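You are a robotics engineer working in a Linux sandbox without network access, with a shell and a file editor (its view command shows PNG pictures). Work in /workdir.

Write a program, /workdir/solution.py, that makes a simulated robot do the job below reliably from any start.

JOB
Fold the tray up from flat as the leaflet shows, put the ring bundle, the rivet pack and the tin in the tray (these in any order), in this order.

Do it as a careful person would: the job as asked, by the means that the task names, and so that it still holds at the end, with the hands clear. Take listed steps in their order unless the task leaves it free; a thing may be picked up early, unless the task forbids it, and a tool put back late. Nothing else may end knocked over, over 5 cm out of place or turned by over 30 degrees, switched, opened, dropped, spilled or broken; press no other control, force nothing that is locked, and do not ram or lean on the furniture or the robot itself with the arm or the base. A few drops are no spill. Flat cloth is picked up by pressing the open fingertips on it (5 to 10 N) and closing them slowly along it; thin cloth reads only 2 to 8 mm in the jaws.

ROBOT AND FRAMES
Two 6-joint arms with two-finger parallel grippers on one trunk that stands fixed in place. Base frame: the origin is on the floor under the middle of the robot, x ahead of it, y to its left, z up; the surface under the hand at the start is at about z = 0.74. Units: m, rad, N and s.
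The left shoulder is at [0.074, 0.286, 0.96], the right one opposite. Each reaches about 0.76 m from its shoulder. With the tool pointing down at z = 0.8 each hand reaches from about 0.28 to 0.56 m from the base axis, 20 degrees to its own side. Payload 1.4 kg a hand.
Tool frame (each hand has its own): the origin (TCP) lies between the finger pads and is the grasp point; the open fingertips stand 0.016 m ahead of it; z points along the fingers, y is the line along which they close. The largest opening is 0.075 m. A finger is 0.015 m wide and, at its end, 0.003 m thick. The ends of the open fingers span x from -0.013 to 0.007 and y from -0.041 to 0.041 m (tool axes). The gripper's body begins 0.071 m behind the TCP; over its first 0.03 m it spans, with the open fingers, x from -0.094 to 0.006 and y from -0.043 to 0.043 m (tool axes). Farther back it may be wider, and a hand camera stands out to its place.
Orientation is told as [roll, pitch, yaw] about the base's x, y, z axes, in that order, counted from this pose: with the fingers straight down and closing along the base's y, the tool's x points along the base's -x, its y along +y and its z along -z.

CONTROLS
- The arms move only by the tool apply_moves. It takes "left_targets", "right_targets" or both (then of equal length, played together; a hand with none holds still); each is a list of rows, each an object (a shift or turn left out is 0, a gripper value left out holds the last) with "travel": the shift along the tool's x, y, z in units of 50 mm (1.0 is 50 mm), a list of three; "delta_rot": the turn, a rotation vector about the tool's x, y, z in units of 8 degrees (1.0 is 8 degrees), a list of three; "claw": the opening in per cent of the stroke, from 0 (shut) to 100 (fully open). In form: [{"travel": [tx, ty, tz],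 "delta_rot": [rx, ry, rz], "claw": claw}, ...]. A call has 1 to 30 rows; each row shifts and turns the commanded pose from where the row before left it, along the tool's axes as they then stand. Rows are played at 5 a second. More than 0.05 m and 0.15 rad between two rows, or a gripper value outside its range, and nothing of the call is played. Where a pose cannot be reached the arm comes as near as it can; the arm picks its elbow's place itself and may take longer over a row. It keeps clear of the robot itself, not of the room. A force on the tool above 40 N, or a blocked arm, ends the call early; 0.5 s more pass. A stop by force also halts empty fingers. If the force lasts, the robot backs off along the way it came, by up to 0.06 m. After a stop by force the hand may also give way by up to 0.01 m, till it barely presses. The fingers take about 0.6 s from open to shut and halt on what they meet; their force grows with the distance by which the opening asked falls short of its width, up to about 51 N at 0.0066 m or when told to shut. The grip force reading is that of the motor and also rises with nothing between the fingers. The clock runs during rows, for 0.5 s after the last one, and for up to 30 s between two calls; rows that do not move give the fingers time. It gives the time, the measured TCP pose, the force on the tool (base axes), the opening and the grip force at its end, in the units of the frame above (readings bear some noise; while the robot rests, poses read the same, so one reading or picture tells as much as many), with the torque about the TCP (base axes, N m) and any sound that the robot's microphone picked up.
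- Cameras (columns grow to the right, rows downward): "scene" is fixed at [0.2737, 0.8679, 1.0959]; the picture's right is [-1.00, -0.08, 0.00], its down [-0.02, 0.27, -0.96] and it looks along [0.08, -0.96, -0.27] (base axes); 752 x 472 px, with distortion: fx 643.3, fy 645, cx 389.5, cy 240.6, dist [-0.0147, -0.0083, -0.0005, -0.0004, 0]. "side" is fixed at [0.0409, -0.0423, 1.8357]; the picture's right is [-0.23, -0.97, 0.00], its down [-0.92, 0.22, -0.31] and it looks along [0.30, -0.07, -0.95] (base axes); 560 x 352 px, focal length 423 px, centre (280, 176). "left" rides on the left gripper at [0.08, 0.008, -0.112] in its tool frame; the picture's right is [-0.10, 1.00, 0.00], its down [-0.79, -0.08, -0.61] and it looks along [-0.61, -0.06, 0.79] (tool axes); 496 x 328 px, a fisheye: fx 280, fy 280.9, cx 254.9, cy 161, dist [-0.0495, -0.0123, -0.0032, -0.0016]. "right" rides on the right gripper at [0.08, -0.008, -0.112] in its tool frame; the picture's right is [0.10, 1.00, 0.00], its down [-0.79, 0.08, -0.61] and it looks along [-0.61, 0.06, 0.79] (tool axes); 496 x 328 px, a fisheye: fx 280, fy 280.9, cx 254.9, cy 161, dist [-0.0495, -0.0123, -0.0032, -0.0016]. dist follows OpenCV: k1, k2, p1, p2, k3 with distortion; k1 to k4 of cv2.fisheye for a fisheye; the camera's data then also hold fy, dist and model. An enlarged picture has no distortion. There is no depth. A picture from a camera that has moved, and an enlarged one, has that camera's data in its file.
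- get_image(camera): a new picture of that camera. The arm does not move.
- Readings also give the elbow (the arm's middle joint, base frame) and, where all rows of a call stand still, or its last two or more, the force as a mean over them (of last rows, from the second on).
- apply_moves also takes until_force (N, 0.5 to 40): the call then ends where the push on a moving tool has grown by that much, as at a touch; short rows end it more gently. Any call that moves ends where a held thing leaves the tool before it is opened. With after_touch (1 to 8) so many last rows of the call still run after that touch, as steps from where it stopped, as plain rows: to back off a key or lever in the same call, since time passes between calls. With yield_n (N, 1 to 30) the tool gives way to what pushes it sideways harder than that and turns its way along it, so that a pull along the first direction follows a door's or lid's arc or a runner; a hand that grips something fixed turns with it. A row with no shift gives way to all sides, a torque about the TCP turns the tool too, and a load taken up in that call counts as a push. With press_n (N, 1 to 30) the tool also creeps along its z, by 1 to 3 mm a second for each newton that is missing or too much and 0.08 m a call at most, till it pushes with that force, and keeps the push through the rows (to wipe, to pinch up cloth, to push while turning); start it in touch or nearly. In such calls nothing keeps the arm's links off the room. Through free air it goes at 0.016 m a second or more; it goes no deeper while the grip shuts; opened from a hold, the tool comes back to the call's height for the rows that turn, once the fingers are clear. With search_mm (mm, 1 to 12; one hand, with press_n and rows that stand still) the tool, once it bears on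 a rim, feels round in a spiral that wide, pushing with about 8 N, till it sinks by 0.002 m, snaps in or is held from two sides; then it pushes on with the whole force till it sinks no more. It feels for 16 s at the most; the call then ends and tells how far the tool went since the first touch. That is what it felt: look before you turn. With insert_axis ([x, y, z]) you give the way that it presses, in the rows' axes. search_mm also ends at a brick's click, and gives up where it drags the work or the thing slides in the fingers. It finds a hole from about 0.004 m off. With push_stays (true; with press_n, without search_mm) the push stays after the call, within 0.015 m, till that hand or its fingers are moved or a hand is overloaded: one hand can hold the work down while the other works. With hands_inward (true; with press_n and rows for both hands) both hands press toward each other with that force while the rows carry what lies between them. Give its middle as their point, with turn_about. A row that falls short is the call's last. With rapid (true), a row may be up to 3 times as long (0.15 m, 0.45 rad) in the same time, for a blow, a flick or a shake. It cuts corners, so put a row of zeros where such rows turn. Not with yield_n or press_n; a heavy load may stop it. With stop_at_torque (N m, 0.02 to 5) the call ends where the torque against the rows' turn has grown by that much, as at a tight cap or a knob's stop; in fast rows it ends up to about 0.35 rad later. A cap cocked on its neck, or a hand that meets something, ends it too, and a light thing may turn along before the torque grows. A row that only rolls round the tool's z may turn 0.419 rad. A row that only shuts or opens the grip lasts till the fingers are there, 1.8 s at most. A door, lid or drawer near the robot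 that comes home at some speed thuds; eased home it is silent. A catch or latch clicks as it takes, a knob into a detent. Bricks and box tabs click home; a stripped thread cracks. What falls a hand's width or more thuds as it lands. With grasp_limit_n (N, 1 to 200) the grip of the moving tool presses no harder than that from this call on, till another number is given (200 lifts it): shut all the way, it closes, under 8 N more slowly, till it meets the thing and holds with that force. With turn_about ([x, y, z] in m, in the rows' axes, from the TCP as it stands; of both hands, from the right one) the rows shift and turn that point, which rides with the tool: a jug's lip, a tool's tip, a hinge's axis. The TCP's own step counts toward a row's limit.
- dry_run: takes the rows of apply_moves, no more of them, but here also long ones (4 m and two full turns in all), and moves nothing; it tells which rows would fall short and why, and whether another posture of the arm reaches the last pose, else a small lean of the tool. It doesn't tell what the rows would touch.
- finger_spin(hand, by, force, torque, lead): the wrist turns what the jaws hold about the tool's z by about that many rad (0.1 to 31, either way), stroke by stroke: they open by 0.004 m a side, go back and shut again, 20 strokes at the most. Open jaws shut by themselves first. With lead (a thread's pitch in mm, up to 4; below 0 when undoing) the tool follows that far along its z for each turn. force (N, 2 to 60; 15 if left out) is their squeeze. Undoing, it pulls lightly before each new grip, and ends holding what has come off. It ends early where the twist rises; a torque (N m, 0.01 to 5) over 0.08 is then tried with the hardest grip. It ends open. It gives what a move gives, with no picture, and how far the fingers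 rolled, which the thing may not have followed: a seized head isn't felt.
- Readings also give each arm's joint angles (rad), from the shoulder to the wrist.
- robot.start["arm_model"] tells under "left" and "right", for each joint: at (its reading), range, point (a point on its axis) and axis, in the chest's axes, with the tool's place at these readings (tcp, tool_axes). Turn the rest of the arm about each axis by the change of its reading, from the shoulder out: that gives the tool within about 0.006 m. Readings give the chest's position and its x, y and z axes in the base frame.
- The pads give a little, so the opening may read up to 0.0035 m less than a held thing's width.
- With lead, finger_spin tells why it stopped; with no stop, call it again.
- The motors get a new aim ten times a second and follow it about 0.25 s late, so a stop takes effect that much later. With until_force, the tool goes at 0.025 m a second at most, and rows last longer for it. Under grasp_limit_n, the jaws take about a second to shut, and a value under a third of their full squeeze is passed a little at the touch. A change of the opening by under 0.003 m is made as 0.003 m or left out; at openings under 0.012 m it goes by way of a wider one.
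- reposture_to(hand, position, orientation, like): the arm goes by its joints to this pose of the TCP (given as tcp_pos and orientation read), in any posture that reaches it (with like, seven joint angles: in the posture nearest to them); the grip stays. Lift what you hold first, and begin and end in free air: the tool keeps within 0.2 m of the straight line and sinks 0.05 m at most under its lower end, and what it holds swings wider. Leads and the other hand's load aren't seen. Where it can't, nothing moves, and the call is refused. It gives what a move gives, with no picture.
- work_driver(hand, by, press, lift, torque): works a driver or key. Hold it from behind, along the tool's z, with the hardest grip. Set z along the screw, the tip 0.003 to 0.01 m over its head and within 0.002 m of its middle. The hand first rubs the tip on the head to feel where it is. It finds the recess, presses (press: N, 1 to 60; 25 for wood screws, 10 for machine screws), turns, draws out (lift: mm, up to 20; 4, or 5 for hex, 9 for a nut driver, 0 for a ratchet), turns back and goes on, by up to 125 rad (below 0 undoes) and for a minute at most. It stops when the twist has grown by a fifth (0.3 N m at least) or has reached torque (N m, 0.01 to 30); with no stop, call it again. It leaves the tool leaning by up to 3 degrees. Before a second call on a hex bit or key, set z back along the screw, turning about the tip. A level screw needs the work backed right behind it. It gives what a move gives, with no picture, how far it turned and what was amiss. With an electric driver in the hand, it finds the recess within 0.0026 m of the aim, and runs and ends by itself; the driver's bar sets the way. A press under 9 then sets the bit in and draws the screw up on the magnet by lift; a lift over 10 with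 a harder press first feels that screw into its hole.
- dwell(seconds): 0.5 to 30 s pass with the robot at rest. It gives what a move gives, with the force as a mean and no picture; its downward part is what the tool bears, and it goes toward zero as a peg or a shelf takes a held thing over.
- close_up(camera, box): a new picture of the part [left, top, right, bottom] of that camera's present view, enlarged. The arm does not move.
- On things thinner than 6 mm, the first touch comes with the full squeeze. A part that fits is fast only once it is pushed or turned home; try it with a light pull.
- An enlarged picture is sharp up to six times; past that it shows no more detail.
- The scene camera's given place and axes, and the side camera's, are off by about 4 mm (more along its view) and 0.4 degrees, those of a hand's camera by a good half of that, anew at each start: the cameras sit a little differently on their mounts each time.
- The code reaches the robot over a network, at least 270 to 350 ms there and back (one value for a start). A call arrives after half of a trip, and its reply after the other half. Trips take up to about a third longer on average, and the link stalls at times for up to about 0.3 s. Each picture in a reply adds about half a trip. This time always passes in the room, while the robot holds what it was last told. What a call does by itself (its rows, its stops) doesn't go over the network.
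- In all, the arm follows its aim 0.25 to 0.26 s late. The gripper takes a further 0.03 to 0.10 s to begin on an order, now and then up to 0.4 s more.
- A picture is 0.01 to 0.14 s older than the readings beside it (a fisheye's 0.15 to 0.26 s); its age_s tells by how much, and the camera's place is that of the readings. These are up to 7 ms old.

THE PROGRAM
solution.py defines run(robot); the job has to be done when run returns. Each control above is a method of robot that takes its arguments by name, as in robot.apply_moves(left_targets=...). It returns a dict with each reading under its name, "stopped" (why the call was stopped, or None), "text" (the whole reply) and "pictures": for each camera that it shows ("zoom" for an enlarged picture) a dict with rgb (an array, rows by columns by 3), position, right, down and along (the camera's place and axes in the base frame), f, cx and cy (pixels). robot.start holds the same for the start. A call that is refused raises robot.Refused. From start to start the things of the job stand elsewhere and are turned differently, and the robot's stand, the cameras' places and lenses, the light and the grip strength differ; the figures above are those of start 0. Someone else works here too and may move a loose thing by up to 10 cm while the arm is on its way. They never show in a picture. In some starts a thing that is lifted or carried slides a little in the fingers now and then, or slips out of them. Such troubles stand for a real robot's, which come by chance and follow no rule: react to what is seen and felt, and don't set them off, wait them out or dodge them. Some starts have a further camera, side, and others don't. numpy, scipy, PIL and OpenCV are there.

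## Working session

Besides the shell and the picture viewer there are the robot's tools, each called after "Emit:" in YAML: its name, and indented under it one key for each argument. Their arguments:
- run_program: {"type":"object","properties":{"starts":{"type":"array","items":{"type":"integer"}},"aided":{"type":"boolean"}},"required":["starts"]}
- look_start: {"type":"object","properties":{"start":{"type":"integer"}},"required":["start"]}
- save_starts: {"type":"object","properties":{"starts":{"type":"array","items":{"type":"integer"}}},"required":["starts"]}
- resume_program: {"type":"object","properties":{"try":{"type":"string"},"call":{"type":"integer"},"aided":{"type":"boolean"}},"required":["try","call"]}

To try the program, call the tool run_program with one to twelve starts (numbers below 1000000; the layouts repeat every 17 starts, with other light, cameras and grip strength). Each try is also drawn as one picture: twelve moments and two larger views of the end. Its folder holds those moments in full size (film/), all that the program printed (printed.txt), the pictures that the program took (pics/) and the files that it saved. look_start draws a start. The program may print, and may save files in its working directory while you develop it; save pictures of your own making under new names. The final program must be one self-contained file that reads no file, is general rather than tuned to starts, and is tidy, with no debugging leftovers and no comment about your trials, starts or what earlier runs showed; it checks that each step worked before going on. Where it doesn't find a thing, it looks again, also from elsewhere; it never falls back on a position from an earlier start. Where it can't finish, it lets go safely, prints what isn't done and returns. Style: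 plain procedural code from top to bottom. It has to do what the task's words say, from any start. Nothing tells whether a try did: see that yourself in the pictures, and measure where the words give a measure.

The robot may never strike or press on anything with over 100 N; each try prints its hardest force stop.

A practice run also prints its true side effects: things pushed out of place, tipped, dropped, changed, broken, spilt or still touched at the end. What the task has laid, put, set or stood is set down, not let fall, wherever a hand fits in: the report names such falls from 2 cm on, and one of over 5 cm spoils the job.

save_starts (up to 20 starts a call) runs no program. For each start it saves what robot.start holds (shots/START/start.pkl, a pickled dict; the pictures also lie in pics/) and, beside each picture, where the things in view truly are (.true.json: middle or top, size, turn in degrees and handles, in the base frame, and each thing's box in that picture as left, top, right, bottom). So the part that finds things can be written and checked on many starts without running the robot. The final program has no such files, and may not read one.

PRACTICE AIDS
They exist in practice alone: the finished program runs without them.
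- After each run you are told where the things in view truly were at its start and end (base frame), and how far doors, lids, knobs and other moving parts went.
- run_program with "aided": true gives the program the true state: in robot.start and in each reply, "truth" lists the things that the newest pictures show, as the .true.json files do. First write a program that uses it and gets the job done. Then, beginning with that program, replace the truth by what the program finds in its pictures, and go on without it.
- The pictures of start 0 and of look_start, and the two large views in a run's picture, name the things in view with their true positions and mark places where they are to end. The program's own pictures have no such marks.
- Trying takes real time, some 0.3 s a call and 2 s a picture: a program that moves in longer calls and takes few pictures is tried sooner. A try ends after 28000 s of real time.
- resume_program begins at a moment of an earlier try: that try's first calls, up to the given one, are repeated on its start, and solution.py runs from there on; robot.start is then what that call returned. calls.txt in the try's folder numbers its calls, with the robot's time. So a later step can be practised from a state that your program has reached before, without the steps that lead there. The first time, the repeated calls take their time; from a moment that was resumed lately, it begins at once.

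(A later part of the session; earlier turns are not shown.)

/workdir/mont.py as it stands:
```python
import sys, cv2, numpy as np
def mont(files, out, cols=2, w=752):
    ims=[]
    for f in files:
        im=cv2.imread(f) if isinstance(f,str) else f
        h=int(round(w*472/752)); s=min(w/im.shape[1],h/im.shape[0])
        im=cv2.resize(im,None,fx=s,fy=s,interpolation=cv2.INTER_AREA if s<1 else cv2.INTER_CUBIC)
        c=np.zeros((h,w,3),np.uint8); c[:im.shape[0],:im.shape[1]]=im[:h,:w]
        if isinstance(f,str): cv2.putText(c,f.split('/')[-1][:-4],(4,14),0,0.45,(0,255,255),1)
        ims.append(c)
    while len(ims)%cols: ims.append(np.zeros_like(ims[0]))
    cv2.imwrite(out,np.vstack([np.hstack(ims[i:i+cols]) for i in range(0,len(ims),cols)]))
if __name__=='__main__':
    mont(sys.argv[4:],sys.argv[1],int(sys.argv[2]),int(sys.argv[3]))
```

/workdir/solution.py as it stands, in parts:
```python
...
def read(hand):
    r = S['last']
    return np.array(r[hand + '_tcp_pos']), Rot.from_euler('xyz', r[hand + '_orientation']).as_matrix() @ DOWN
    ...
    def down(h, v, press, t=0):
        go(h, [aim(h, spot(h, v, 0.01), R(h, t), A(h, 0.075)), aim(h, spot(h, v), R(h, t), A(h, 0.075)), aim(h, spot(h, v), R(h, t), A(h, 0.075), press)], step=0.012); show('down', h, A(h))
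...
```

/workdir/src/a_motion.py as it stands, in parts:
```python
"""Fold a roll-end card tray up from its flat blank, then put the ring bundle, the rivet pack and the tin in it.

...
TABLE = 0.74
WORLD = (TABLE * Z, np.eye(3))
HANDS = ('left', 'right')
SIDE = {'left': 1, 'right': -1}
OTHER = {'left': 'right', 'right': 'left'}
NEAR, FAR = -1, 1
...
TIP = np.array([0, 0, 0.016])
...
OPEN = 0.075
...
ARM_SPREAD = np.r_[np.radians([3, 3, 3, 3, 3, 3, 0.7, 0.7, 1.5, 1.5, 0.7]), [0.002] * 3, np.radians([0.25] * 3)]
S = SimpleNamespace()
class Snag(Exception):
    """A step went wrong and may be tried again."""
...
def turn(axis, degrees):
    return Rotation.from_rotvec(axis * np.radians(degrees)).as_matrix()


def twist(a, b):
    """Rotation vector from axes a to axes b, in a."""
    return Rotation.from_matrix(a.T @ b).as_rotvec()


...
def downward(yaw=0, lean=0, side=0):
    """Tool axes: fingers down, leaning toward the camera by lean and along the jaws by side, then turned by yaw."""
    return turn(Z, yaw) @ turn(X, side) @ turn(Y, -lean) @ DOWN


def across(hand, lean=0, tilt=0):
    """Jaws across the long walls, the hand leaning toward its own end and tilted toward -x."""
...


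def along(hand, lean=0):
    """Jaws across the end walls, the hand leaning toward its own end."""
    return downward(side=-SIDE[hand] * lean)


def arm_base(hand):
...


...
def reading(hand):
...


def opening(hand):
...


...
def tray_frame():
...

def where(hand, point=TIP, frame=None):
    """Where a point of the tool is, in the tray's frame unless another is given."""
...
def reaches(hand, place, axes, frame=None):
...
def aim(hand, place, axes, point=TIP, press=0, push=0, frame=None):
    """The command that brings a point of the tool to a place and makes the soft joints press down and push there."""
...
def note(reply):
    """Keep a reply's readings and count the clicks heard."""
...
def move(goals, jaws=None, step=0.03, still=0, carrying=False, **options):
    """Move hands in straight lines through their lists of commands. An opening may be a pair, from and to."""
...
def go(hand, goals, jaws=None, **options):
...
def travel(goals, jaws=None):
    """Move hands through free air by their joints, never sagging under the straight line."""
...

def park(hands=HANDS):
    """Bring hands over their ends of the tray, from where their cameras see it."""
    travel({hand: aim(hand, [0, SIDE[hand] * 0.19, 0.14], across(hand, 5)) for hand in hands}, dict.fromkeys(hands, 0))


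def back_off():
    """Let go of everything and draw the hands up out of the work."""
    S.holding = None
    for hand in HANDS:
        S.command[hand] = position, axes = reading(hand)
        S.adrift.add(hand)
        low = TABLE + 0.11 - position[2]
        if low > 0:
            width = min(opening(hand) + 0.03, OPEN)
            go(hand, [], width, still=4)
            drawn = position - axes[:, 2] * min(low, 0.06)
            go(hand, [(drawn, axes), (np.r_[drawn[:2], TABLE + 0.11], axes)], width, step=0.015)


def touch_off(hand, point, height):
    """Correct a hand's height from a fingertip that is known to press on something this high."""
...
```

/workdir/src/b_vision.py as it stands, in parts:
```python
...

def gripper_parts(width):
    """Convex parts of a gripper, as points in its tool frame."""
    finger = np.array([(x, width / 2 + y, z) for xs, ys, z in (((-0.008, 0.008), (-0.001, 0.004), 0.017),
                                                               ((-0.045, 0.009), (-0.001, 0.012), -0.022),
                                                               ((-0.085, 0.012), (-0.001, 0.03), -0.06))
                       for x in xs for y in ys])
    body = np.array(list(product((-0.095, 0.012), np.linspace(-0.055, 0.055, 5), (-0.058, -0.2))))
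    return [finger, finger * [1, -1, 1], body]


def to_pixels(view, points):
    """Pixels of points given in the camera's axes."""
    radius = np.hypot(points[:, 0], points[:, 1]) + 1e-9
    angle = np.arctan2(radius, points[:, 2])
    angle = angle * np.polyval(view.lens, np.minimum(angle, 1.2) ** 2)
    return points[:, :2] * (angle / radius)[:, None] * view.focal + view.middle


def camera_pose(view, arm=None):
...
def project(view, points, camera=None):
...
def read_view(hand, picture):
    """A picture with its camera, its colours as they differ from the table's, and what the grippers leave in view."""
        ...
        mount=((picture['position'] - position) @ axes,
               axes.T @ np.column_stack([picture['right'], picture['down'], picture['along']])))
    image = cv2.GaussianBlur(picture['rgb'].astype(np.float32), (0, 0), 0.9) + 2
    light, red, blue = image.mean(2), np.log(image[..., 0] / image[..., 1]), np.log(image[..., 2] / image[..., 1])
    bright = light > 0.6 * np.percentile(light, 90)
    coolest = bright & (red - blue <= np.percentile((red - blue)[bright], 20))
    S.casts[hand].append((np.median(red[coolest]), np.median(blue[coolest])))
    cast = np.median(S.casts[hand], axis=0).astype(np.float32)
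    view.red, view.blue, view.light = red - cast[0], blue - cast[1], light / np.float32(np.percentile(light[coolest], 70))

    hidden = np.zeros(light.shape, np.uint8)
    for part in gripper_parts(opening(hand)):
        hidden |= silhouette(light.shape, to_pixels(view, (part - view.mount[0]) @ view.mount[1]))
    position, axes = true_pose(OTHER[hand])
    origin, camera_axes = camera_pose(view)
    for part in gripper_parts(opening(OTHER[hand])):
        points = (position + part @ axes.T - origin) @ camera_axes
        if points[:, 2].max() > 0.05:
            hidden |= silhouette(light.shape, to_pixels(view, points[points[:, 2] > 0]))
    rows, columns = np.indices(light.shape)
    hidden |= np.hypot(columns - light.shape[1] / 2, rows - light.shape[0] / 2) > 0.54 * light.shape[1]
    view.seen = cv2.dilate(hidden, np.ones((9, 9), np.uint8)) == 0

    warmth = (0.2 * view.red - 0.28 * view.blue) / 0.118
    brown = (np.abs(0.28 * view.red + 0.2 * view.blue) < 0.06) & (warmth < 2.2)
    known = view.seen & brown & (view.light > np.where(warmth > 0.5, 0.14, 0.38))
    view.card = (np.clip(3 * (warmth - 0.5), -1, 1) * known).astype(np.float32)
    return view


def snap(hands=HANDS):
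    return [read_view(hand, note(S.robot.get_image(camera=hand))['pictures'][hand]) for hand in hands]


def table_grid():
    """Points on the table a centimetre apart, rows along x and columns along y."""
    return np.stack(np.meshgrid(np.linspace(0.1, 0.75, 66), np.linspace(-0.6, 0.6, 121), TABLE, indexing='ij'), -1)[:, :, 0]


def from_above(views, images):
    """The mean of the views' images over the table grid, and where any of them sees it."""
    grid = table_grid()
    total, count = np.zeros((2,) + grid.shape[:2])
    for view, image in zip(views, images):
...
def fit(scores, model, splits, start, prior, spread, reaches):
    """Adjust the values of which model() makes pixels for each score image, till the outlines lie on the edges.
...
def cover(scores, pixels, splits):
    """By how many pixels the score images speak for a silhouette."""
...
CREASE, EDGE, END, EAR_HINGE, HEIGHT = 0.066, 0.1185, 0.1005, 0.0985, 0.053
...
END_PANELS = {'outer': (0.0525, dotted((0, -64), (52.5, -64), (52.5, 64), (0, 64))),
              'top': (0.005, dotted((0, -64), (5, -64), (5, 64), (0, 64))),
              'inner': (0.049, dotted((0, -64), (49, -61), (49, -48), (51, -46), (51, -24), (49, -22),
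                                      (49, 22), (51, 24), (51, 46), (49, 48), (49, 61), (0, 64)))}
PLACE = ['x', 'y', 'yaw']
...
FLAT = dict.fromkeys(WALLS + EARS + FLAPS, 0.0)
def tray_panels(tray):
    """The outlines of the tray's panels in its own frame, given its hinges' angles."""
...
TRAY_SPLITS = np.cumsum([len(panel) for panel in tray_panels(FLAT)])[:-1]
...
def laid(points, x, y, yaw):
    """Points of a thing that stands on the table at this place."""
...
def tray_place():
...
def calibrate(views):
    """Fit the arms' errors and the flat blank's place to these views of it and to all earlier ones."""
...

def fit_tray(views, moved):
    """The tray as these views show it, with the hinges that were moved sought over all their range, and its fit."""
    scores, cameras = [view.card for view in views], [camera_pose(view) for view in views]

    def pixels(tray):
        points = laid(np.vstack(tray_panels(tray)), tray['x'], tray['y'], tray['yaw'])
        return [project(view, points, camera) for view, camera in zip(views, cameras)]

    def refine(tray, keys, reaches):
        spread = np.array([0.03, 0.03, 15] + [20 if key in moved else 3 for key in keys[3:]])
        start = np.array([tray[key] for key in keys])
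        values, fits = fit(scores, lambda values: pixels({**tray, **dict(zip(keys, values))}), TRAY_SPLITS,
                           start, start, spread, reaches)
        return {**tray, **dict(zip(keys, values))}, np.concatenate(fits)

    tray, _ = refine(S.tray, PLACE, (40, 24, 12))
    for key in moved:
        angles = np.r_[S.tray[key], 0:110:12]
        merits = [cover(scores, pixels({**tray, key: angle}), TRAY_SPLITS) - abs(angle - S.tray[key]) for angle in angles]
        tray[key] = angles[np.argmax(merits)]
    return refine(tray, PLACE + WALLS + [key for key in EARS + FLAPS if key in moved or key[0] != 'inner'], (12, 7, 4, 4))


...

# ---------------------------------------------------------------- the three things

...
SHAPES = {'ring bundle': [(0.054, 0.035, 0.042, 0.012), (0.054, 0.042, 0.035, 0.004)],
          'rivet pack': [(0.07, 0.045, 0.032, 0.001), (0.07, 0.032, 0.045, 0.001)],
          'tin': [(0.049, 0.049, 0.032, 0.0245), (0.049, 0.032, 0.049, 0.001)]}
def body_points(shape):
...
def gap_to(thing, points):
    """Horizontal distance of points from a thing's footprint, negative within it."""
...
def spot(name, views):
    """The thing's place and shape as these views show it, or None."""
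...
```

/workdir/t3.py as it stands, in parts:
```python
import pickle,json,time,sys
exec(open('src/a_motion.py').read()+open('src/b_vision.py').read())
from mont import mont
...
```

View /workdir/pics/m.png

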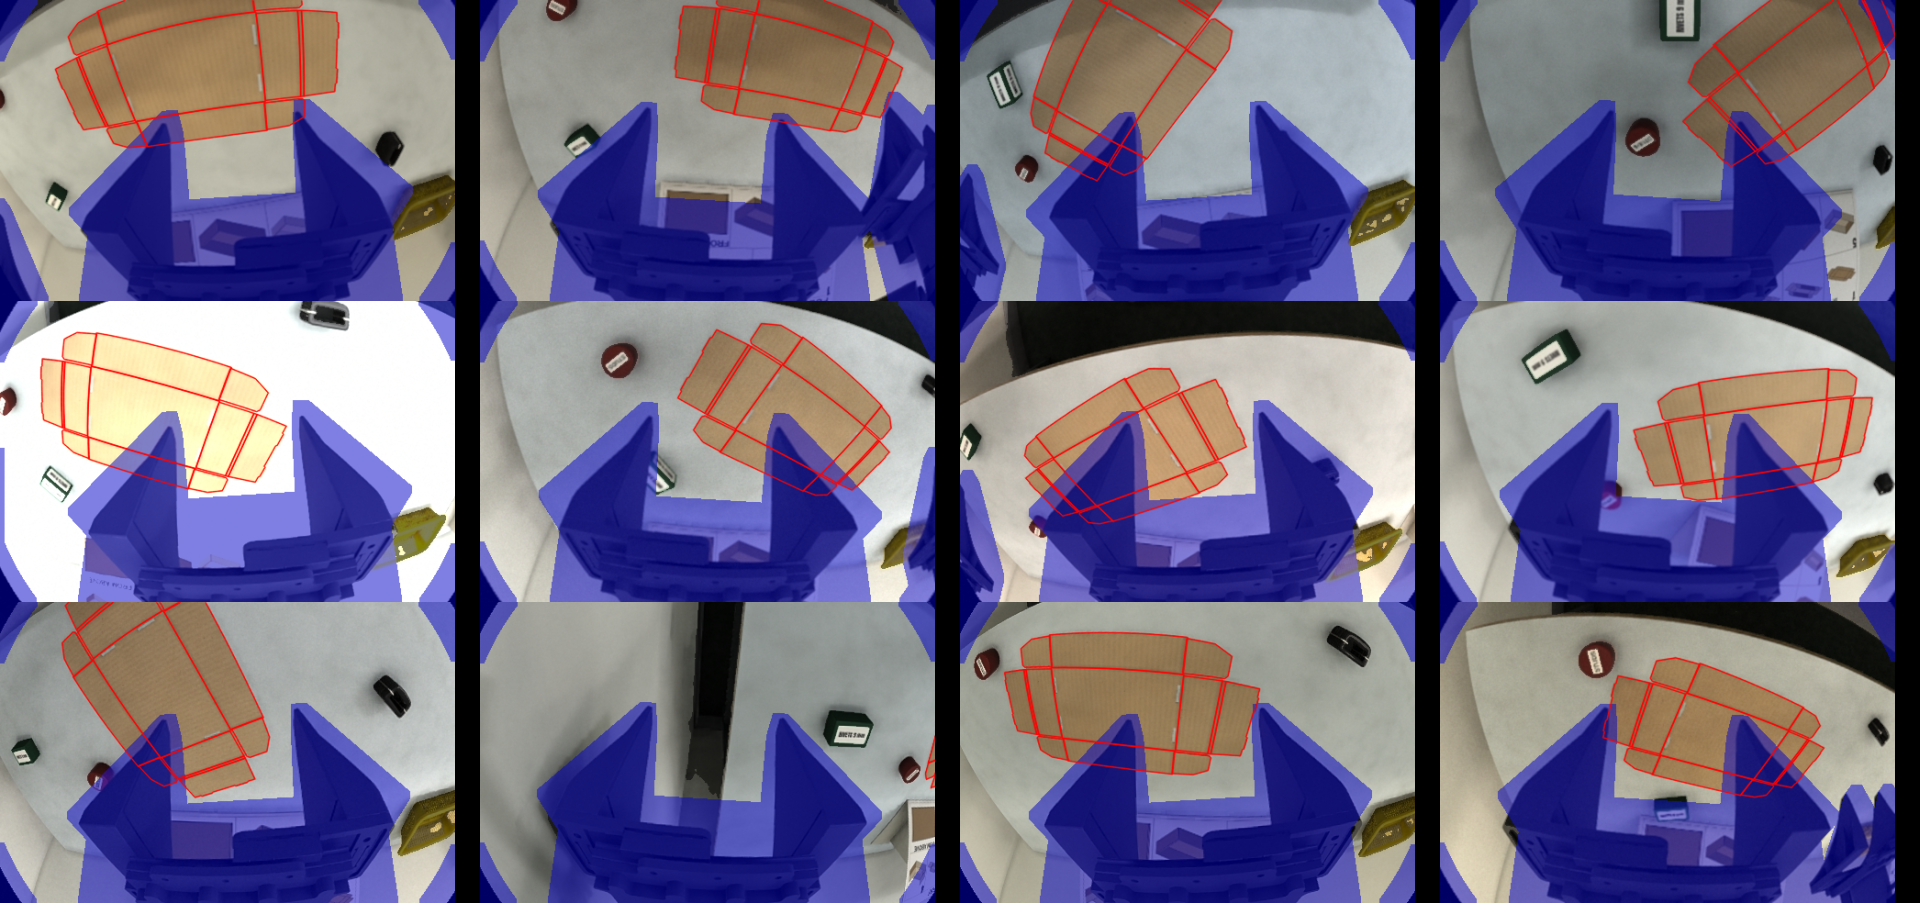

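```bash
cd /workdir; python3 - <<'E'
import re
s=open('src/b_vision.py').read()
a=s.index('def gripper_parts'); b=s.index('def to_pixels')
s=s[:a]+'''def gripper_parts(width):
    """A gripper's two fingers and its body, as points in its tool frame."""
    finger = np.array([(x, width / 2 + y, TIP[2] - up) for up in np.linspace(0, 0.077, 12)
                       for x in np.linspace(0.007, -0.007 - up, 3) for y in (0, 0.003 + 0.22 * up + 0.009 * (up > 0.07))])
    body = np.array(list(product((-0.095, 0.012), np.linspace(-0.052, 0.052, 5), (-0.066, -0.2))))
    return [finger, finger * [1, -1, 1], body]


'''+s[b:]
s=s.replace('''    view.red, view.blue, view.light = red - cast[0], blue - cast[1], light / np.float32(np.percentile(light[coolest], 70))
''','''    level = np.percentile(light[coolest], 70)
    if level > 250:
        level = max(level, np.median(light[-60:, 150:-150]) / 0.2)
    view.red, view.blue, view.light = red - cast[0], blue - cast[1], light / np.float32(level)
''')
s=s.replace("cv2.dilate(hidden, np.ones((9, 9), np.uint8))","cv2.dilate(hidden, np.ones((13, 13), np.uint8))")
a=s.index('def snap('); b=s.index('def table_grid')
s=s[:a]+'''def snap(hands=HANDS):
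    """A view from each of these hands. A picture that is badly exposed is taken again."""
    views = []
    for hand in hands:
        for _ in range(3):
            picture = note(S.robot.get_image(camera=hand))['pictures'][hand]
            if 70 < np.percentile(picture['rgb'], 85) < 254:
                break
        views.append(read_view(hand, picture))
    return views


'''+s[b:]
a=s.index('def fit_tray('); b=s.index('# ---------------------------------------------------------------- the three')
s=s[:a]+'''def fit_tray(views, tray, moved):
    """The tray as these views show it, the hinges that were moved sought over all their range, and how well it fits."""
    scores, cameras = [view.card for view in views], [camera_pose(view) for view in views]

    def pixels(tray):
        points = laid(np.vstack(tray_panels(tray)), tray['x'], tray['y'], tray['yaw'])
        return [project(view, points, camera) for view, camera in zip(views, cameras)]

    def refine(tray, keys, reaches):
        spread = np.array([0.03, 0.03, 15] + [20 if key in moved else 3 for key in keys[3:]])
        start = np.array([tray[key] for key in keys])
        values, fits = fit(scores, lambda values: pixels({**tray, **dict(zip(keys, values))}), TRAY_SPLITS,
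                           start, start, spread, reaches)
        return {**tray, **dict(zip(keys, values))}, np.concatenate(fits)

    tray, _ = refine(tray, PLACE, (40, 24, 12))
    for key in moved:
        angles = np.r_[tray[key], 0:110:12]
        merits = [cover(scores, pixels({**tray, key: angle}), TRAY_SPLITS) - abs(angle - tray[key]) for angle in angles]
        tray[key] = angles[np.argmax(merits)]
    tray, fits = refine(tray, PLACE + [key for key in FLAT if key in moved or key[0] != 'inner'], (12, 7, 4, 4))
    return tray, fits.sum() / max(len(fits), 30)


def look(views, moved=None):
    """Find the tray's place and hinge angles anew. moved gives the angles expected of hinges that were worked on."""
    expected = {**S.tray, **(moved or {})}
    tray, quality = fit_tray(views, expected, list(moved or ()))
    if quality < 0.6:
        points, scores = np.vstack(tray_panels(expected)), [view.card for view in views]
        places = tray_place() + list(product(np.linspace(-0.12, 0.12, 9), np.linspace(-0.12, 0.12, 9), (-24, -12, 0, 12, 24)))
        merits = [cover(scores, [project(view, laid(points, *place)) for view in views], TRAY_SPLITS) for place in places]
        expected.update(zip(PLACE, places[np.argmax(merits)]))
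        again = fit_tray(views, expected, [key for key in FLAT if key[0] != 'inner'])
        tray, quality = max((tray, quality), again, key=lambda result: result[1])
    if quality < 0.45:
        raise Snag('the tray is not seen clearly')
    S.tray = tray


'''+s[b:]
open('src/b_vision.py','w').write(s)
s=open('src/a_motion.py').read()
a=s.index('def park('); b=s.index('def back_off')
s=s[:a]+'''def park(hands=HANDS):
    """Bring hands over their ends of the folding place, from where their cameras see the tray."""
    travel({hand: aim(hand, [S.home, SIDE[hand] * 0.19, 0.14], across(hand, 5), frame=WORLD) for hand in hands},
           dict.fromkeys(hands, 0))


def stand_aside(hands=HANDS):
    goals = {hand: aim(hand, [0.28, SIDE[hand] * 0.33, 0.18], downward(), frame=WORLD) for hand in hands}
    if any(np.linalg.norm(goal[0] - S.command[hand][0]) > 0.02 for hand, goal in goals.items()):
        travel(goals)


'''+s[b:]
open('src/a_motion.py','w').write(s)
E
cat > src/c_things.py <<'E'

# ---------------------------------------------------------------- looking round

# Viewpoints of the left hand, mirrored for the right: fingertips' x, y and height, yaw, lean, side lean, opening.
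WIDE_VIEWS = [(0.27, 0.13, 0.21, 0, 0, 0, 0), (0.27, 0.33, 0.21, -10, 0, 0, 0), (0.39, 0.27, 0.19, 5, 12, 0, OPEN),
              (0.37, 0.26, 0.17, -75, 10, 0, OPEN), (0.33, 0.12, 0.18, -15, 0, -22, 0)]
# The same, with x counted from the folding place and the hands turned as they will be for the folding.
CLOSE_VIEWS = [(-0.05, 0.11, 0.11, 0, 0, 0, 0), (0, 0.13, 0.09, 0, 0, -45, 0), (0.05, 0.18, 0.09, -90, 30, 0, 0),
               (0, 0.16, 0.11, -90, 12, 22, 0), (-0.04, 0.16, 0.11, -90, 10, -15, 0), (0, 0.19, 0.14, -90, 5, 0, 0)]


def views_from(viewpoints, ahead=0):
    views = []
    for x, y, height, yaw, lean, side, width in viewpoints:
        travel({hand: aim(hand, [x + ahead, SIDE[hand] * y, height], downward(SIDE[hand] * yaw, lean, SIDE[hand] * side),
                          frame=WORLD) for hand in HANDS}, dict.fromkeys(HANDS, width))
        views += snap()
    return views


def survey():
    """Find the blank, the things, the free parts of the table and a place to fold at."""
    views = views_from(WIDE_VIEWS)
    calibrate(views)
    S.things = {name: spot(name, views) for name in SHAPES}
    S.free = from_above(views, [(np.hypot(view.red, view.blue) < 0.055) & (view.light > 0.4) for view in views])[0] > 0.5
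    dark, seen = from_above(views, [view.light < 0.3 for view in views])
    grid = table_grid()
    middle = seen & (np.abs(grid[..., 1]) < 0.2) & (grid[..., 0] < S.tray['x'])
    off_table = (middle & (dark > 0.6)).sum(1) > 0.5 * middle.sum(1)
    near_edge = grid[off_table, 0, 0].max(initial=0) + 0.005
    S.home = np.clip(near_edge + EDGE + 0.017, 0.355, 0.43)
    return True


def search(name):
    """Look for a thing from where the hands are, then from all round."""
    for viewpoints, ahead in (([], 0), (WIDE_VIEWS[1:3], 0), (WIDE_VIEWS, 0.04)):
        S.things[name] = spot(name, views_from(viewpoints, ahead) or snap())
        if S.things[name]:
            return
    raise Snag(f'the {name} is not in sight')


# ---------------------------------------------------------------- picking and placing

# Where each thing should go in the tray: y, and the yaw of its long side.
SLOTS = {'ring bundle': (0.056, 0), 'rivet pack': (-0.05, 0), 'tin': (0.005, 90)}
GRIP_FORCE = 10


def block(x, y, yaw, length, width, height=HEIGHT):
    return SimpleNamespace(place=np.array([x, y, yaw]), shape=(length, width, height, 0))


def tray_block():
    return block(*tray_place(), 2 * CREASE, 2 * END)


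def obstacles(name):
    """The other things, and the tray's walls once they stand."""
    others = [thing for other, thing in S.things.items() if thing and other != name]
    if S.tray['wall', FAR] < 45:
        return others
    middles = laid(np.array([CREASE * X, -CREASE * X, (END - 0.002) * Y, (0.002 - END) * Y]), *tray_place())
    sizes = [(0.003, 2 * END)] * 2 + [(2 * CREASE, 0.008)] * 2
    return others + [block(x, y, S.tray['yaw'], *size) for (x, y, _), size in zip(middles, sizes)]


def room(points, things):
    """The least horizontal gap between things and those of the points that lie under their tops."""
    return min((gap_to(thing, points[points[:, 2] < TABLE + thing.shape[2] + 0.003]).min(initial=1) for thing in things),
               default=1)


def finger_points(tip, axes, width):
    return tip + TABLE * Z + (np.vstack(gripper_parts(width)[:2]) - TIP) @ axes.T


def choose_grasp(name):
    """The handiest way to take a thing across its narrow side, or None."""
    thing, others, best = S.things[name], obstacles(name), (np.inf, None)
    length, width, height, _ = thing.shape
    yaws = range(-180, 180, 15) if length == width else [(thing.place[2] + half) % 360 - 180 for half in (0, 180)]
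    for hand, yaw, lean, side in product(HANDS, yaws, (10, 20, 30), (0, -10, 10, -20, 20)):
        cost = (lean + 3 * abs(side) + 0.1 * abs(yaw + 30 * SIDE[hand])
                + 150 * np.linalg.norm(thing.place[:2] - arm_base(hand)[:2]))
        axes = downward(yaw, lean, side)
        tip = np.r_[thing.place[:2], max(0.33 * height, 0.005 + OPEN / 2 * np.sin(np.radians(abs(side))))]
        hover = tip - 0.078 * axes[:, 2]
        if cost < best[0] and reaches(hand, tip, axes, WORLD) and reaches(hand, hover, axes, WORLD):
            jaws = min(width + 0.03, OPEN)
            cost += 1e4 * max(0.008 - room(finger_points(tip, axes, jaws), others), 0)
            if cost < best[0]:
                best = cost, SimpleNamespace(hand=hand, tip=tip, hover=hover, axes=axes, yaw=yaw, lean=lean, side=side, jaws=jaws)
    return best[1]


def upright(grasp):
    return grasp is not None and grasp.side == 0 and grasp.lean <= 20


def go_over(name):
    """Bring an open hand over a thing, again and again till its camera sees it lie as the grasp was planned."""
    for _ in range(5):
        if not S.things[name]:
            search(name)
        planned, grasp = S.things[name], choose_grasp(name)
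        if not grasp:
            raise Snag(f'the {name} is out of reach')
        stand_aside([OTHER[grasp.hand]])
        travel({grasp.hand: aim(grasp.hand, grasp.hover, grasp.axes, frame=WORLD)}, {grasp.hand: OPEN})
        seen = S.things[name] = spot(name, snap([grasp.hand]))
        exact = choose_grasp(name) if seen else None
        if (exact and exact.hand == grasp.hand and np.linalg.norm(seen.place[:2] - planned.place[:2]) < 0.015
                and np.linalg.norm(twist(exact.axes, grasp.axes)) < 0.35):
            return exact
    raise Snag(f'the {name} does not stay in view')


def holds(hand, name):
    return -0.014 < opening(hand) - S.things[name].shape[1] < 0.009


def carry_path(name, grasp, place, yaw):
    """Commands that carry a thing low over the table and over what stands in between to above a place, or None."""
    hand, shares = grasp.hand, np.linspace(0, 1, 13)
    line = grasp.tip[:2] + np.outer(shares, place - grasp.tip[:2])
    needs = np.full(len(line), 0.015)
    for thing in obstacles(name):
        needs = np.maximum(needs, (gap_to(thing, line) < 0.07) * (thing.shape[2] + 0.02))
    heights = (needs - np.maximum(np.linalg.norm(line[:, None] - line, axis=2) - 0.02, 0)).max(1) + grasp.tip[2]
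    for last_yaw in sorted((yaw + 180 * half for half in range(-3, 4)), key=lambda angle: abs(angle - grasp.yaw))[:3]:
        path = [(np.r_[point, height], downward(grasp.yaw + share * (last_yaw - grasp.yaw), grasp.lean, grasp.side * (1 - share)))
                for point, height, share in zip(line, heights, shares)]
        if all(reaches(hand, *pose, WORLD) for pose in path[2:]):
            return path
    return None


def shift(name, grasp, choose_place):
    """Take a thing, carry it to the place chosen for it and set it down there."""
    hand, thing = grasp.hand, S.things[name]
    path = choose_place(name, grasp)
    if not path:
        raise Snag(f'no place for the {name}')
    pose = lambda tip, axes: aim(hand, tip, axes, frame=WORLD)
    go(hand, [pose(grasp.hover, grasp.axes), pose(grasp.tip, grasp.axes)], grasp.jaws, step=0.015, still=1)
    go(hand, [], 0, still=5, grasp_limit_n=GRIP_FORCE)
    try:
        if not holds(hand, name):
            raise Snag(f'the {name} is not in the jaws')
        go(hand, [pose(*point) for point in path], step=0.025, still=1, carrying=True)
        tip, axes = path[-1]
        if gap_to(tray_block(), tip) < 0:
            tip, axes = follow_tray(hand, tip, axes)
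        if not holds(hand, name):
            raise Snag(f'the {name} has slipped out')
        low = np.r_[tip[:2], 0.33 * thing.shape[2]]
        go(hand, [pose(tip, axes), pose(low, axes)], step=0.012, still=1, carrying=True)
        if where(hand, frame=WORLD)[2] > low[2] + 0.016:
            raise Snag(f'the {name} does not go down')
    except Snag:
        if holds(hand, name) and np.linalg.norm(where(hand, frame=WORLD) - grasp.tip) > 0.015:
            here = np.argmin([np.linalg.norm(point[0][:2] - where(hand, frame=WORLD)[:2]) for point in path])
            go(hand, [pose(*point) for point in path[here::-1]] + [pose(grasp.tip, grasp.axes)], step=0.02, still=1)
        S.things[name] = None
        raise
    width = min(opening(hand) + 0.011, OPEN)
    go(hand, [], width, still=3)
    go(hand, [pose(np.r_[tip[:2], 0.09], axes)], width, step=0.015)
    thing.place = np.r_[tip[:2], np.degrees(np.arctan2(axes[1, 1], axes[0, 1])) - 90]


def follow_tray(hand, tip, axes):
    """The same pose over the tray, after a fresh look at where the tray is."""
    origin, frame_axes = tray_frame()
    look(snap([hand]))
    change = tray_frame()[1] @ frame_axes.T
    return tray_frame()[0] - TABLE * Z + change @ (tip + TABLE * Z - origin), change @ axes


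def work_zone(height):
    """Blocks that the blank and the hands will sweep, which things this high must keep out of."""
    zone = [block(S.home, 0, 0, 0.33, 0.4), block(S.home + 0.04, 0, 0, 0.16, 0.7 if height > 0.035 else 0.61)]
    for place in np.linspace(tray_place(), [S.home, 0, 0], 6):
        zone += [block(*place, 0.265, 0.35), block(*place, 0.16, 0.45)]
    return zone


def in_the_way(name):
    thing = S.things[name]
    return room(laid(body_points(thing.shape), *thing.place), work_zone(thing.shape[2])) < 0


def place_aside(name, grasp):
    """A carry to the nearest free spot of the table that is out of the way and in easy reach."""
    thing, grid = S.things[name], table_grid()
    free = (S.free | (gap_to(thing, grid) < 0.025)).astype(np.uint8)
    good = cv2.distanceTransform(free, cv2.DIST_L2, 5) >= 5.5
    radius = np.linalg.norm(body_points(thing.shape)[:, :2], axis=1).max()
    for area in work_zone(thing.shape[2]):
        good &= gap_to(area, grid) > radius + 0.008
    for other in obstacles(name):
        good &= gap_to(other, grid) > radius + 0.04
    good &= (np.linalg.norm(grid[..., :2] - arm_base(grasp.hand)[:2], axis=-1) < 0.47) & (grid[..., 0] > 0.24)
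    for place in sorted(grid[good][:, :2], key=lambda point: np.linalg.norm(point - thing.place[:2]))[:60:3]:
        for change in (0, -30, 30, -60, 60):
            path = carry_path(name, grasp, place, grasp.yaw + change)
            if path:
                return path
    return None


def place_in_tray(name, grasp):
    """A carry to the spot in the tray that is nearest to the thing's slot and leaves room for it and the fingers."""
    thing, others, spots = S.things[name], obstacles(name), []
    for x, y, yaw in product((-0.025, 0, 0.025), np.linspace(-0.064, 0.064, 65), (0, 90)):
        place, world_yaw = laid(np.array([x, y, 0]), *tray_place())[:2], S.tray['yaw'] + yaw
        fingers = [finger_points(np.r_[place, grasp.tip[2]], downward(world_yaw + half, grasp.lean), thing.shape[1] + 0.004)
                   for half in (0, 180)]
        gap = min(room(laid(body_points(thing.shape), *place, world_yaw), others), room(np.vstack(fingers), others) + 0.004)
        if all(gap_to(other, place) > 0 for other in others):
            astray = np.hypot(x, y - SLOTS[name][0]) + 0.03 * (yaw != SLOTS[name][1])
            spots.append((min(gap, 0.012) - 0.15 * astray, gap, place, world_yaw))
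    for _, gap, place, yaw in sorted(spots, key=lambda found: -found[0])[:20]:
        path = carry_path(name, grasp, place, yaw) if gap > 0.002 else None
        if path:
            return path
    return None


def clear_away(name):
    """Set a thing aside if it lies where the folding needs room."""
    if not S.things[name]:
        search(name)
    if in_the_way(name):
        grasp = go_over(name)
        shift(name, grasp, place_aside)
        S.things[name] = spot(name, snap([grasp.hand]))
    return S.things[name] and not in_the_way(name)


def in_tray(name):
    thing = S.things[name]
    return bool(thing) and gap_to(tray_block(), laid(body_points(thing.shape), *thing.place)).max() < 0.002


def check_tray(hand, names):
    """Look into the tray from above and find it and these things in it."""
    stand_aside([OTHER[hand]])
    travel({hand: aim(hand, [0, SIDE[hand] * 0.03, 0.13], across(hand))}, {hand: OPEN})
    views = snap([hand])
    look(views)
    S.things.update({name: spot(name, views) for name in names})


def put_in(name):
    """Put a thing in the tray; one that is awkward to reach is first brought nearer."""
    if not S.things[name]:
        search(name)
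    hand = 'left' if S.things[name].place[1] > 0 else 'right'
    if not in_tray(name):
        grasp = go_over(name)
        if not upright(grasp):
            shift(name, grasp, place_aside)
            grasp = go_over(name)
        hand = grasp.hand
        shift(name, grasp, place_in_tray)
    check_tray(hand, [other for other in SHAPES if other == name or in_tray(other)])
    return in_tray(name)

E
cat > src/d_fold.py <<'E'

# ---------------------------------------------------------------- bringing the blank to the folding place

PRESS_POINTS = np.array([(x, y, 0.002) for x in (-0.095, -0.045, 0, 0.045, 0.095) for y in (-0.125, -0.08, 0, 0.08, 0.125)]
                        + [(x, y, 0.002) for x in (-0.04, 0, 0.04) for y in (-0.18, 0.18)])


def at_home(slack=1):
    off = (tray_place() - [S.home, 0, 0]) / slack
    return -0.008 < off[0] < 0.012 and abs(off[1]) < 0.015 and abs(off[2]) < 4


def drag_blank():
    """Press on the blank with both hands and slide it toward the folding place, as far as one hold allows."""
    way = [S.home, 0, 0] - tray_place()
    axes = {hand: downward(0, 15, -8 * SIDE[hand]) for hand in HANDS}
    for share in np.array([1, 0.6, 0.3]) / max(1, abs(way[2]) / 40, np.linalg.norm(way[:2]) / 0.2):
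        tracks = np.stack([laid(PRESS_POINTS, *(tray_place() + way * share * t)) - (TABLE + 0.001) * Z
                           for t in np.linspace(0, 1, 9)], 1)
        usable = [[i for i, track in enumerate(tracks) if all(reaches(hand, tip + 0.05 * Z, axes[hand], WORLD) for tip in track[::4])]
                  for hand in HANDS]
        pairs = [(a, b) for a, b in product(*usable) if (tracks[a, :, 1] - tracks[b, :, 1]).min() > 0.17]
        if pairs:
            break
    else:
        raise Snag('the blank is out of reach')
    pair = min(pairs, key=lambda pair: np.linalg.norm(PRESS_POINTS[list(pair), :2].sum(0))
               + abs(np.linalg.norm(PRESS_POINTS[pair[0]] - PRESS_POINTS[pair[1]]) - 0.25))
    track = {hand: tracks[i] for hand, i in zip(HANDS, pair)}
    pose = lambda hand, tip, **load: aim(hand, tip, axes[hand], frame=WORLD, **load)

    travel({hand: pose(hand, track[hand][0] + 0.08 * Z) for hand in HANDS}, dict.fromkeys(HANDS, 0))
    move({hand: [pose(hand, track[hand][0] + 0.012 * Z), pose(hand, track[hand][0], press=7)] for hand in HANDS}, step=0.012, still=1)
    slides = {}
    for hand in HANDS:
        touch_off(hand, TIP, 0.004)
        steps = np.diff(track[hand], axis=0)
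        slides[hand] = [pose(hand, tip, press=7, push=2.8 * step / (np.linalg.norm(step) + 0.0005))
                        for tip, step in zip(track[hand][1:], steps)]
    move(slides, step=0.012, still=2)
    stands = {hand: where(hand, frame=WORLD) for hand in HANDS}
    move({hand: [pose(hand, tip, press=7), pose(hand, tip + 0.01 * Z), pose(hand, tip + 0.08 * Z)] for hand, tip in stands.items()})


def bring_blank_home():
    """Slide the blank to where both hands can work on it, square to the robot, and measure it closely there."""
    for _ in range(6):
        calibrate(views_from(WIDE_VIEWS[-1:]))
        if at_home():
            calibrate(views_from(CLOSE_VIEWS, S.home))
            if at_home(1.7):
                return True
        drag_blank()
    return False


# ---------------------------------------------------------------- the long walls

JAW_MIDDLE = TIP + 0.002 * X


def inner_finger(hand, wall, width):
    """The tip of that finger of a hand held across a long wall which is nearer to the tray's middle."""
    return JAW_MIDDLE - wall * SIDE[hand] * (width / 2 + 0.0015) * Y


def raise_wall(wall):
    """Bend a long wall up past upright.

    One finger presses on the tray's floor while the other bites the wall's edge and is tilted up. A bite on a flat edge
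    holds for a few degrees only, so the hands take turns, each getting farther under the wall than the one before.
    """
    first, second = HANDS
    lean = {first: 10, second: 28}
    stance = EDGE + 0.005 - OPEN - 0.0015

    def spot_of(hand, x, z=0.002):
        return np.array([wall * x, SIDE[hand] * 0.082, z])

    def pose(hand, place, tilt=0, width=OPEN, press=0):
        return aim(hand, place, across(hand, lean[hand], wall * tilt), inner_finger(hand, wall, width), press)

    def standing(hand, z):
        return np.r_[where(hand, inner_finger(hand, wall, opening(hand)))[:2], z]

    def set_down(hand, x, press, tilt=0):
        go(hand, [pose(hand, spot_of(hand, x, 0.01), tilt), pose(hand, spot_of(hand, x), tilt),
                  pose(hand, spot_of(hand, x), tilt, press=press)], step=0.012)

    def check_bite(hand):
        if opening(hand) < 0.036:
            raise Snag('the wall has slipped from the fingers')

    def bite(hand):
        go(hand, [], 0, grasp_limit_n=9, still=4)
        check_bite(hand)

    def tilt_up(hand, tilts, closing):
        place, width = standing(hand, 0.002), opening(hand)
        go(hand, [pose(hand, place, tilt, width - less, 19) for tilt, less in zip(tilts, closing)])
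        check_bite(hand)

    def release(hand, tilt, x):
        go(hand, [pose(hand, standing(hand, 0.004), tilt), pose(hand, spot_of(hand, x, 0.008))], OPEN, step=0.02)

    recentre()
    angle = S.tray['wall', wall]
    travel({hand: pose(hand, spot_of(hand, stance, 0.085) + SIDE[hand] * 0.06 * Y, -2) for hand in HANDS}, dict.fromkeys(HANDS, OPEN))
    move({hand: [pose(hand, spot_of(hand, stance, 0.014), -2)] for hand in HANDS}, step=0.015, still=1)
    if angle < 18:
        middle = spot_of(first, stance + 0.039, 0.001)
        go(first, [aim(first, middle, across(first, lean[first], -2 * wall), JAW_MIDDLE),
                   pose(first, middle - wall * 0.018 * X, -2, 0.033, 18)], step=0.008, still=1)
        bite(first)
        set_down(second, stance, 20, -1)
        touch_off(second, inner_finger(second, wall, OPEN), 0.002)
        tilt_up(first, (0, 2.5), (0, 0))
        bite(second)
        release(first, 2.5, stance)
        tilt_up(second, (3, 6, 9, 12), (0, 0, 0.002, 0.003))
    if angle < 42:
        set_down(first, stance, 19)
        touch_off(first, inner_finger(first, wall, OPEN), 0.002)
        bite(first)
        release(second, 12 if angle < 18 else 0, stance + 0.008)
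        tilt_up(first, (5, 10, 15, 20, 25), (0.001, 0.003, 0.005, 0.007, 0.009))
    set_down(second, stance + 0.008, 10)
    go(second, [pose(second, spot_of(second, stance + 0.008), 0, 0.036, 10)], 0.036, grasp_limit_n=25, step=0.01, still=1)
    go(first, [pose(first, standing(first, 0.004), 25 if angle < 42 else 0), pose(first, spot_of(first, stance - 0.005, 0.085)),
               pose(first, spot_of(first, 0, 0.13) + SIDE[first] * 0.11 * Y)], OPEN)

    foot = spot_of(second, CREASE - 0.004)
    go(second, [pose(second, foot, 0, 0.006, 6)], 0.006, step=0.01, still=2)
    go(second, [pose(second, foot, tilt, 0.006, 6) for tilt in (12, 24, 36)], step=0.015, still=2)
    go(second, [pose(second, foot, tilt, 0.006, 6) for tilt in (24, 12, 0)], step=0.02)
    go(second, [pose(second, foot + [-wall * 0.003, 0, 0.008], 0, 0.04)], 0.04, still=1)
    go(second, [pose(second, foot + 0.085 * Z, 0, 0.04)])
    park()
    look(snap(), {('wall', wall): 62})
    return S.tray['wall', wall] > 48


def set_wall(wall, least, seconds):
    """Crease a raised wall well over and keep it there a while, so that it stays nearly upright by itself."""
    hand = 'right'
    floor = np.array([wall * (CREASE - 0.044), SIDE[hand] * 0.02, 0.002])

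    def pose(tilt, width, press=15, push=0, up=0):
        return aim(hand, floor + up * Z, across(hand, 15, wall * tilt), inner_finger(hand, wall, width), press, -wall * push * X)

    recentre()
    travel({hand: pose(0, OPEN, 0, up=0.085)}, {hand: OPEN})
    go(hand, [pose(0, OPEN, 0, up=0.01), pose(0, OPEN, 0), pose(0, OPEN)], step=0.015, grasp_limit_n=200)
    go(hand, [pose(0, width, push=min(i, 2)) for i, width in enumerate(np.linspace(0.07, 0.045, 6))], (OPEN, 0.045), still=1)
    go(hand, [pose(tilt, 0.045, push=2) for tilt in (10, 20, 30)])
    go(hand, [pose(30, width, push=2) for width in (0.04, 0.035, 0.03, 0.026)], (0.045, 0.026), still=2)
    go(hand, [pose(tilt, 0.026, 19, 2) for tilt in (22, 14)], step=0.015)
    note(S.robot.dwell(seconds=seconds))
    go(hand, [pose(22, 0.029), pose(30, 0.032)] + [pose(30 - 30 * k, 0.032 + 0.043 * k, 12) for k in np.linspace(0.125, 1, 8)],
       (0.03, OPEN))
    go(hand, [pose(0, OPEN, 0), pose(0, OPEN, 0, up=0.085)], step=0.02)
    park([hand])
    look(snap(), {('wall', wall): 82})
    return S.tray['wall', wall] > least


# ---------------------------------------------------------------- holding the tray by a long wall

def held(pitch=0, tilt=-4, press=0, up=0):
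    """The holder's command: the wall upright but for a tilt, and the tray pitched up about the holder's end."""
    hand, wall = S.holding
    axis, tipping = SIDE[hand] * END * Y, turn(X, -SIDE[hand] * pitch)
    grip = np.array([wall * (CREASE + 0.001), SIDE[hand] * 0.07, 0.008])
    return aim(hand, axis + tipping @ (grip - axis) + up * Z, tipping @ across(hand, 15, wall * tilt), JAW_MIDDLE, press,
               frame=S.hold_frame)


def let_go():
    if S.holding:
        hand = S.holding[0]
        go(hand, [held()], 0.05, still=1)
        go(hand, [held(up=0.08)])
        S.holding = None
        return hand
    return None


def hold(hand, wall):
    """Pinch a long wall near one end, slide the tray to the folding place if it is off, and look with the other hand."""
    if S.holding == (hand, wall):
        return
    if let_go() == OTHER[hand]:
        park([OTHER[hand]])
    S.holding, S.hold_frame = (hand, wall), tray_frame()
    travel({hand: held(up=0.08)}, {hand: 0.055 if S.tray['wall', wall] > 73 else OPEN})
    go(hand, [held(up=0.012), held()], step=0.015, still=1)
    go(hand, [], 0, grasp_limit_n=200, still=2)
    if not at_home():
        S.tray.update(x=S.home, y=0, yaw=0)
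        S.hold_frame = tray_frame()
        go(hand, [held()], step=0.006, still=1)
    go(hand, [held(press=4)], still=1)
    look(snap([OTHER[hand]]), {('wall', wall): 86})
    if S.tray['wall', wall] < 72:
        raise Snag('the wall is not in the jaws')


def recentre():
    """Bring the tray back to the folding place if it has wandered far."""
    if at_home(2.5):
        return
    wall = max((NEAR, FAR), key=lambda wall: S.tray['wall', wall])
    if S.tray['wall', wall] < 48:
        bring_blank_home()
    else:
        rest = S.tray['wall', wall]
        hold('right', wall)
        park([let_go()])
        look(snap(), {('wall', wall): rest})


# ---------------------------------------------------------------- the ears and the ends

def turn_ear(end, wall, farthest):
    """Sweep an ear inward with the shut fingers; it springs back about half the way."""
    key = ('ear', wall, end)

    def pose(angle, z=0.024):
        sin, cos = np.sin(np.radians(angle)), np.cos(np.radians(angle))
        return aim(end, [wall * (CREASE + 0.002 - 0.044 * sin), SIDE[end] * (EAR_HINGE + 0.044 * cos), z], across(end, 32))

    hold(OTHER[end], wall)
    start = np.clip(S.tray[key] - 35, -35, 30)
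    travel({end: pose(start, 0.09)}, {end: 0})
    go(end, [pose(start)], step=0.02)
    go(end, [pose(angle) for angle in np.linspace(start, farthest, 1 + int((farthest - start) / 12))], step=0.012, still=2)
    go(end, [pose(angle) for angle in np.linspace(farthest, 60, 1 + int((farthest - 60) / 20))] + [pose(55, 0.09)], step=0.02)
    park([end])
    look(snap([end]), {key: 0.54 * farthest})
    return S.tray[key] > 0.35 * farthest


def under_flap(end, y, z, push=0, lean=45, width=0):
    """Command for the hand at an end, leaning outward, with its outer fingertip at y from the middle and z."""
    return aim(end, [0, SIDE[end] * y, z], along(end, lean), JAW_MIDDLE + SIDE[end] * width / 2 * Y, push=-SIDE[end] * push * Y)


def crease_top(end):
    """Crease an end flap at the top of its wall, while the half-turned near ear keeps the outer wall down."""
    holder = OTHER[end]
    hold(holder, NEAR)
    travel({end: under_flap(end, 0.24, 0.09)}, {end: 0})
    move({holder: [held(6, -3)], end: [under_flap(end, 0.235, 0.04)]}, step=0.015)
    go(end, [under_flap(end, 0.235, 0.012), under_flap(end, 0.19, 0.008)], step=0.02)
    move({holder: [held(0, -3, 6)], end: [under_flap(end, 0.175, 0.025)]}, step=0.01)
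    go(end, [under_flap(end, 0.15, 0.04), under_flap(end, 0.125, 0.04), under_flap(end, 0.108, 0.036)], step=0.012, still=1)
    go(end, [under_flap(end, 0.16, 0.05), under_flap(end, 0.21, 0.05), under_flap(end, 0.21, 0.1)], step=0.02)
    park([end])
    look(snap([end]), {('top', end): 64, ('outer', end): 3})
    return S.tray['top', end] > 35


def lift_end(end):
    """Get under an end's outer wall and bend it up against the ears."""
    holder = OTHER[end]
    travel({end: under_flap(end, 0.21, 0.09)}, {end: 0})
    move({holder: [held(5, 0)], end: [under_flap(end, 0.2, 0.012)]})
    go(end, [under_flap(end, 0.138, 0.008)], step=0.02)
    go(holder, [held(0, 0, 10)], step=0.01)
    go(end, [under_flap(end, *point) for point in ((0.135, 0.022, 1), (0.125, 0.03, 2), (0.112, 0.034, 2.5), (0.103, 0.036, 2.5))],
       step=0.008, still=1)
    go(end, [under_flap(end, 0.19, 0.028)], step=0.02)


def roll_end(end):
    """Stand an end wall up, roll its inner wall over the ears and pinch it till both its tabs have clicked home."""
    holder = OTHER[end]
    hold(holder, NEAR)
    before = where(holder)
    if S.tray['outer', end] < 25:
        lift_end(end)
    else:
        go(holder, [held(0, 0, 10)], step=0.01)
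        travel({end: under_flap(end, 0.2, 0.09, 0, 55, 0.045)}, {end: 0.045})
    S.tray['y'] += where(holder)[1] - before[1]

    clicks, width = S.clicks, 0.045
    go(end, [under_flap(end, 0.19, 0.025, 0, 55, width)], width, still=2, grasp_limit_n=200)
    go(end, [under_flap(end, y, z, push, 55, width) for y, z, push in ((0.14, 0.025, 1), (0.12, 0.03, 1.5), (0.102, 0.035, 2.5))],
       step=0.012, still=1)
    for z, lean, narrower in ((0.035, 30, 0.042), (0.035, 5, 0.04), (0.022, 0, 0.031), (0.012, 0, 0.022)):
        go(end, [under_flap(end, 0.102, z, 1.5, lean, narrower)], (width, narrower), step=0.005, still=1)
        width = narrower
    # The tabs sink into their slots only once the fingers' friction lets the inner wall slide down.
    for ease in (0.0015, 0.0025, 0.001, 0.0035):
        go(end, [under_flap(end, 0.102, 0.01, 1.5, 0)], 0, step=0.005, still=2)
        go(end, [], opening(end) + ease, still=5)
        if S.clicks >= clicks + 2:
            break
    go(end, [under_flap(end, 0.102, 0.012, 0, 0, 0.005)], 0.04, still=3)
    go(end, [under_flap(end, 0.102, 0.09, 0, 0, 0.005)])
    park([end])
    latched = S.clicks >= clicks + 2
    look(snap([end]), {(panel, end): 90 if latched else 60 for panel in END_PANELS})
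    return latched


# ---------------------------------------------------------------- the job

def persist(what, step, *arguments, tries=3):
    """Do a step till it reports success, drawing the hands back and looking again after a snag."""
    snagged = False
    for _ in range(tries):
        try:
            if snagged:
                back_off()
                if S.folding:
                    park()
                    look(snap(), {key: S.tray[key] for key in FLAT if key[0] != 'inner'})
            snagged = False
            if step(*arguments):
                return
        except (Snag, S.robot.Refused) as snag:
            print(f'Trouble as I {what}: {snag}')
            snagged = True
    raise Snag(f'could not {what}')


def fold_tray():
    S.folding = True
    for wall in (NEAR, FAR):
        persist('raise a long wall', raise_wall, wall, tries=6)
    persist('set the near wall upright', set_wall, NEAR, 68, 3)
    persist('set the far wall upright', set_wall, FAR, 79, 30, tries=4)
    for end in ('right', 'left'):
        persist('turn an ear in', turn_ear, end, FAR, 165)
        persist('turn an ear in', turn_ear, end, NEAR, 115)
    for end in HANDS:
        persist('crease an end flap', crease_top, end)
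        persist('turn an ear in', turn_ear, end, NEAR, 165)
        persist('roll an end wall in', roll_end, end)
    park([let_go()])
    S.folding = False


def run(robot):
    S.__dict__.update(robot=robot, reply=robot.start, chest=np.array(robot.start['chest position']), clicks=0, adrift=set(),
                      arm={hand: np.zeros(len(ARM_SPREAD)) for hand in HANDS}, tip_rise=dict.fromkeys(HANDS, 0.0),
                      casts={hand: [] for hand in HANDS}, rounds=[], tray={**FLAT, 'x': 0, 'y': 0, 'yaw': 0},
                      holding=None, folding=False)
    S.command = {hand: reading(hand) for hand in HANDS}
    left_to_do = ['fold the tray'] + [f'put the {name} in the tray' for name in SHAPES]
    try:
        persist('find the blank', survey)
        for name in SHAPES:
            persist(f'set the {name} aside', clear_away, name, tries=5)
        persist('bring the blank to the folding place', bring_blank_home)
        fold_tray()
        left_to_do.pop(0)
        for name in SHAPES:
            persist(left_to_do[0], put_in, name, tries=6)
            left_to_do.pop(0)
    except (Snag, robot.Refused) as snag:
        print(f'Stopped: {snag}. Not done: {"; ".join(left_to_do)}.')
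    try:
        back_off()
        stand_aside()
    except (Snag, robot.Refused) as snag:
        print(f'The hands could not be drawn right back: {snag}')
    if not left_to_do:
        print('The tray is folded and the three things are in it.')
E
cat > build.sh <<'E'
#!/bin/bash
# ./build.sh -> dev solution (with devtail);  ./build.sh final -> clean solution
cd /workdir; cat src/a_motion.py src/b_vision.py src/c_things.py src/d_fold.py > main.py
if [ "$1" = final ]; then cp main.py solution.py; else cat main.py devtail.py > solution.py; fi
python3 -m py_compile solution.py
E
chmod +x build.sh; touch devtail.py; ./build.sh; wc -l main.py; python3 t3.py | head -8
```

```text
1329 main.py
0 [10.  -1.5 -1.6]  | rin   20   -6   12 m0.73 s0 | riv    1  -15    0 m0.67 s0 | tin   -5   -1  -54 m0.70 s0 0.18 0.55 0.42
1 [11.8 -0.6 -3.9]  | rin   33   -2   15 m0.71 s0 | riv  -16   -0   -6 m0.81 s0 | tin   -9  -11   30 m0.62 s0 0.11 0.56 0.48
2 [11.8 -7.4 -1.5]  | rin   12  -24   51 m0.60 s0 | riv    1  -13   11 m0.73 s0 | tin none 0.05 0.56 0.30
3 [-3.8  0.5  1. ]  | rin   -7    0  -13 m0.51 s0 | riv    2  -12   15 m0.44 s0 | tin   -2   -2   54 m0.81 s0 0.04 0.49 0.42
4 [-6.   6.4  1.7]  | rin   -8   12   25 m0.58 s0 | riv   -5    4    0 m0.87 s0 | tin   -3    8   65 m0.76 s0 0.04 0.47 0.45
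5 [12.3 -3.8 -1.4]  | rin   16  -19   36 m0.60 s0 | riv    6   -6   -1 m0.85 s0 | tin    7   -9  -74 m0.80 s0 0.05 0.56 0.39
6 [ 0.1 -2.2 -0.3]  | rin    1   -7  -12 m0.66 s0 | riv    0   -6   -2 m0.80 s0 | tin    5  -11  -53 m0.76 s0 0.04 0.46 0.39
7 [ 4.3 -6.9 -0.5]  | rin    2   -8    2 m0.82 s0 | riv none | tin    2  -12    7 m0.76 s0 0.05 0.47 0.43
```

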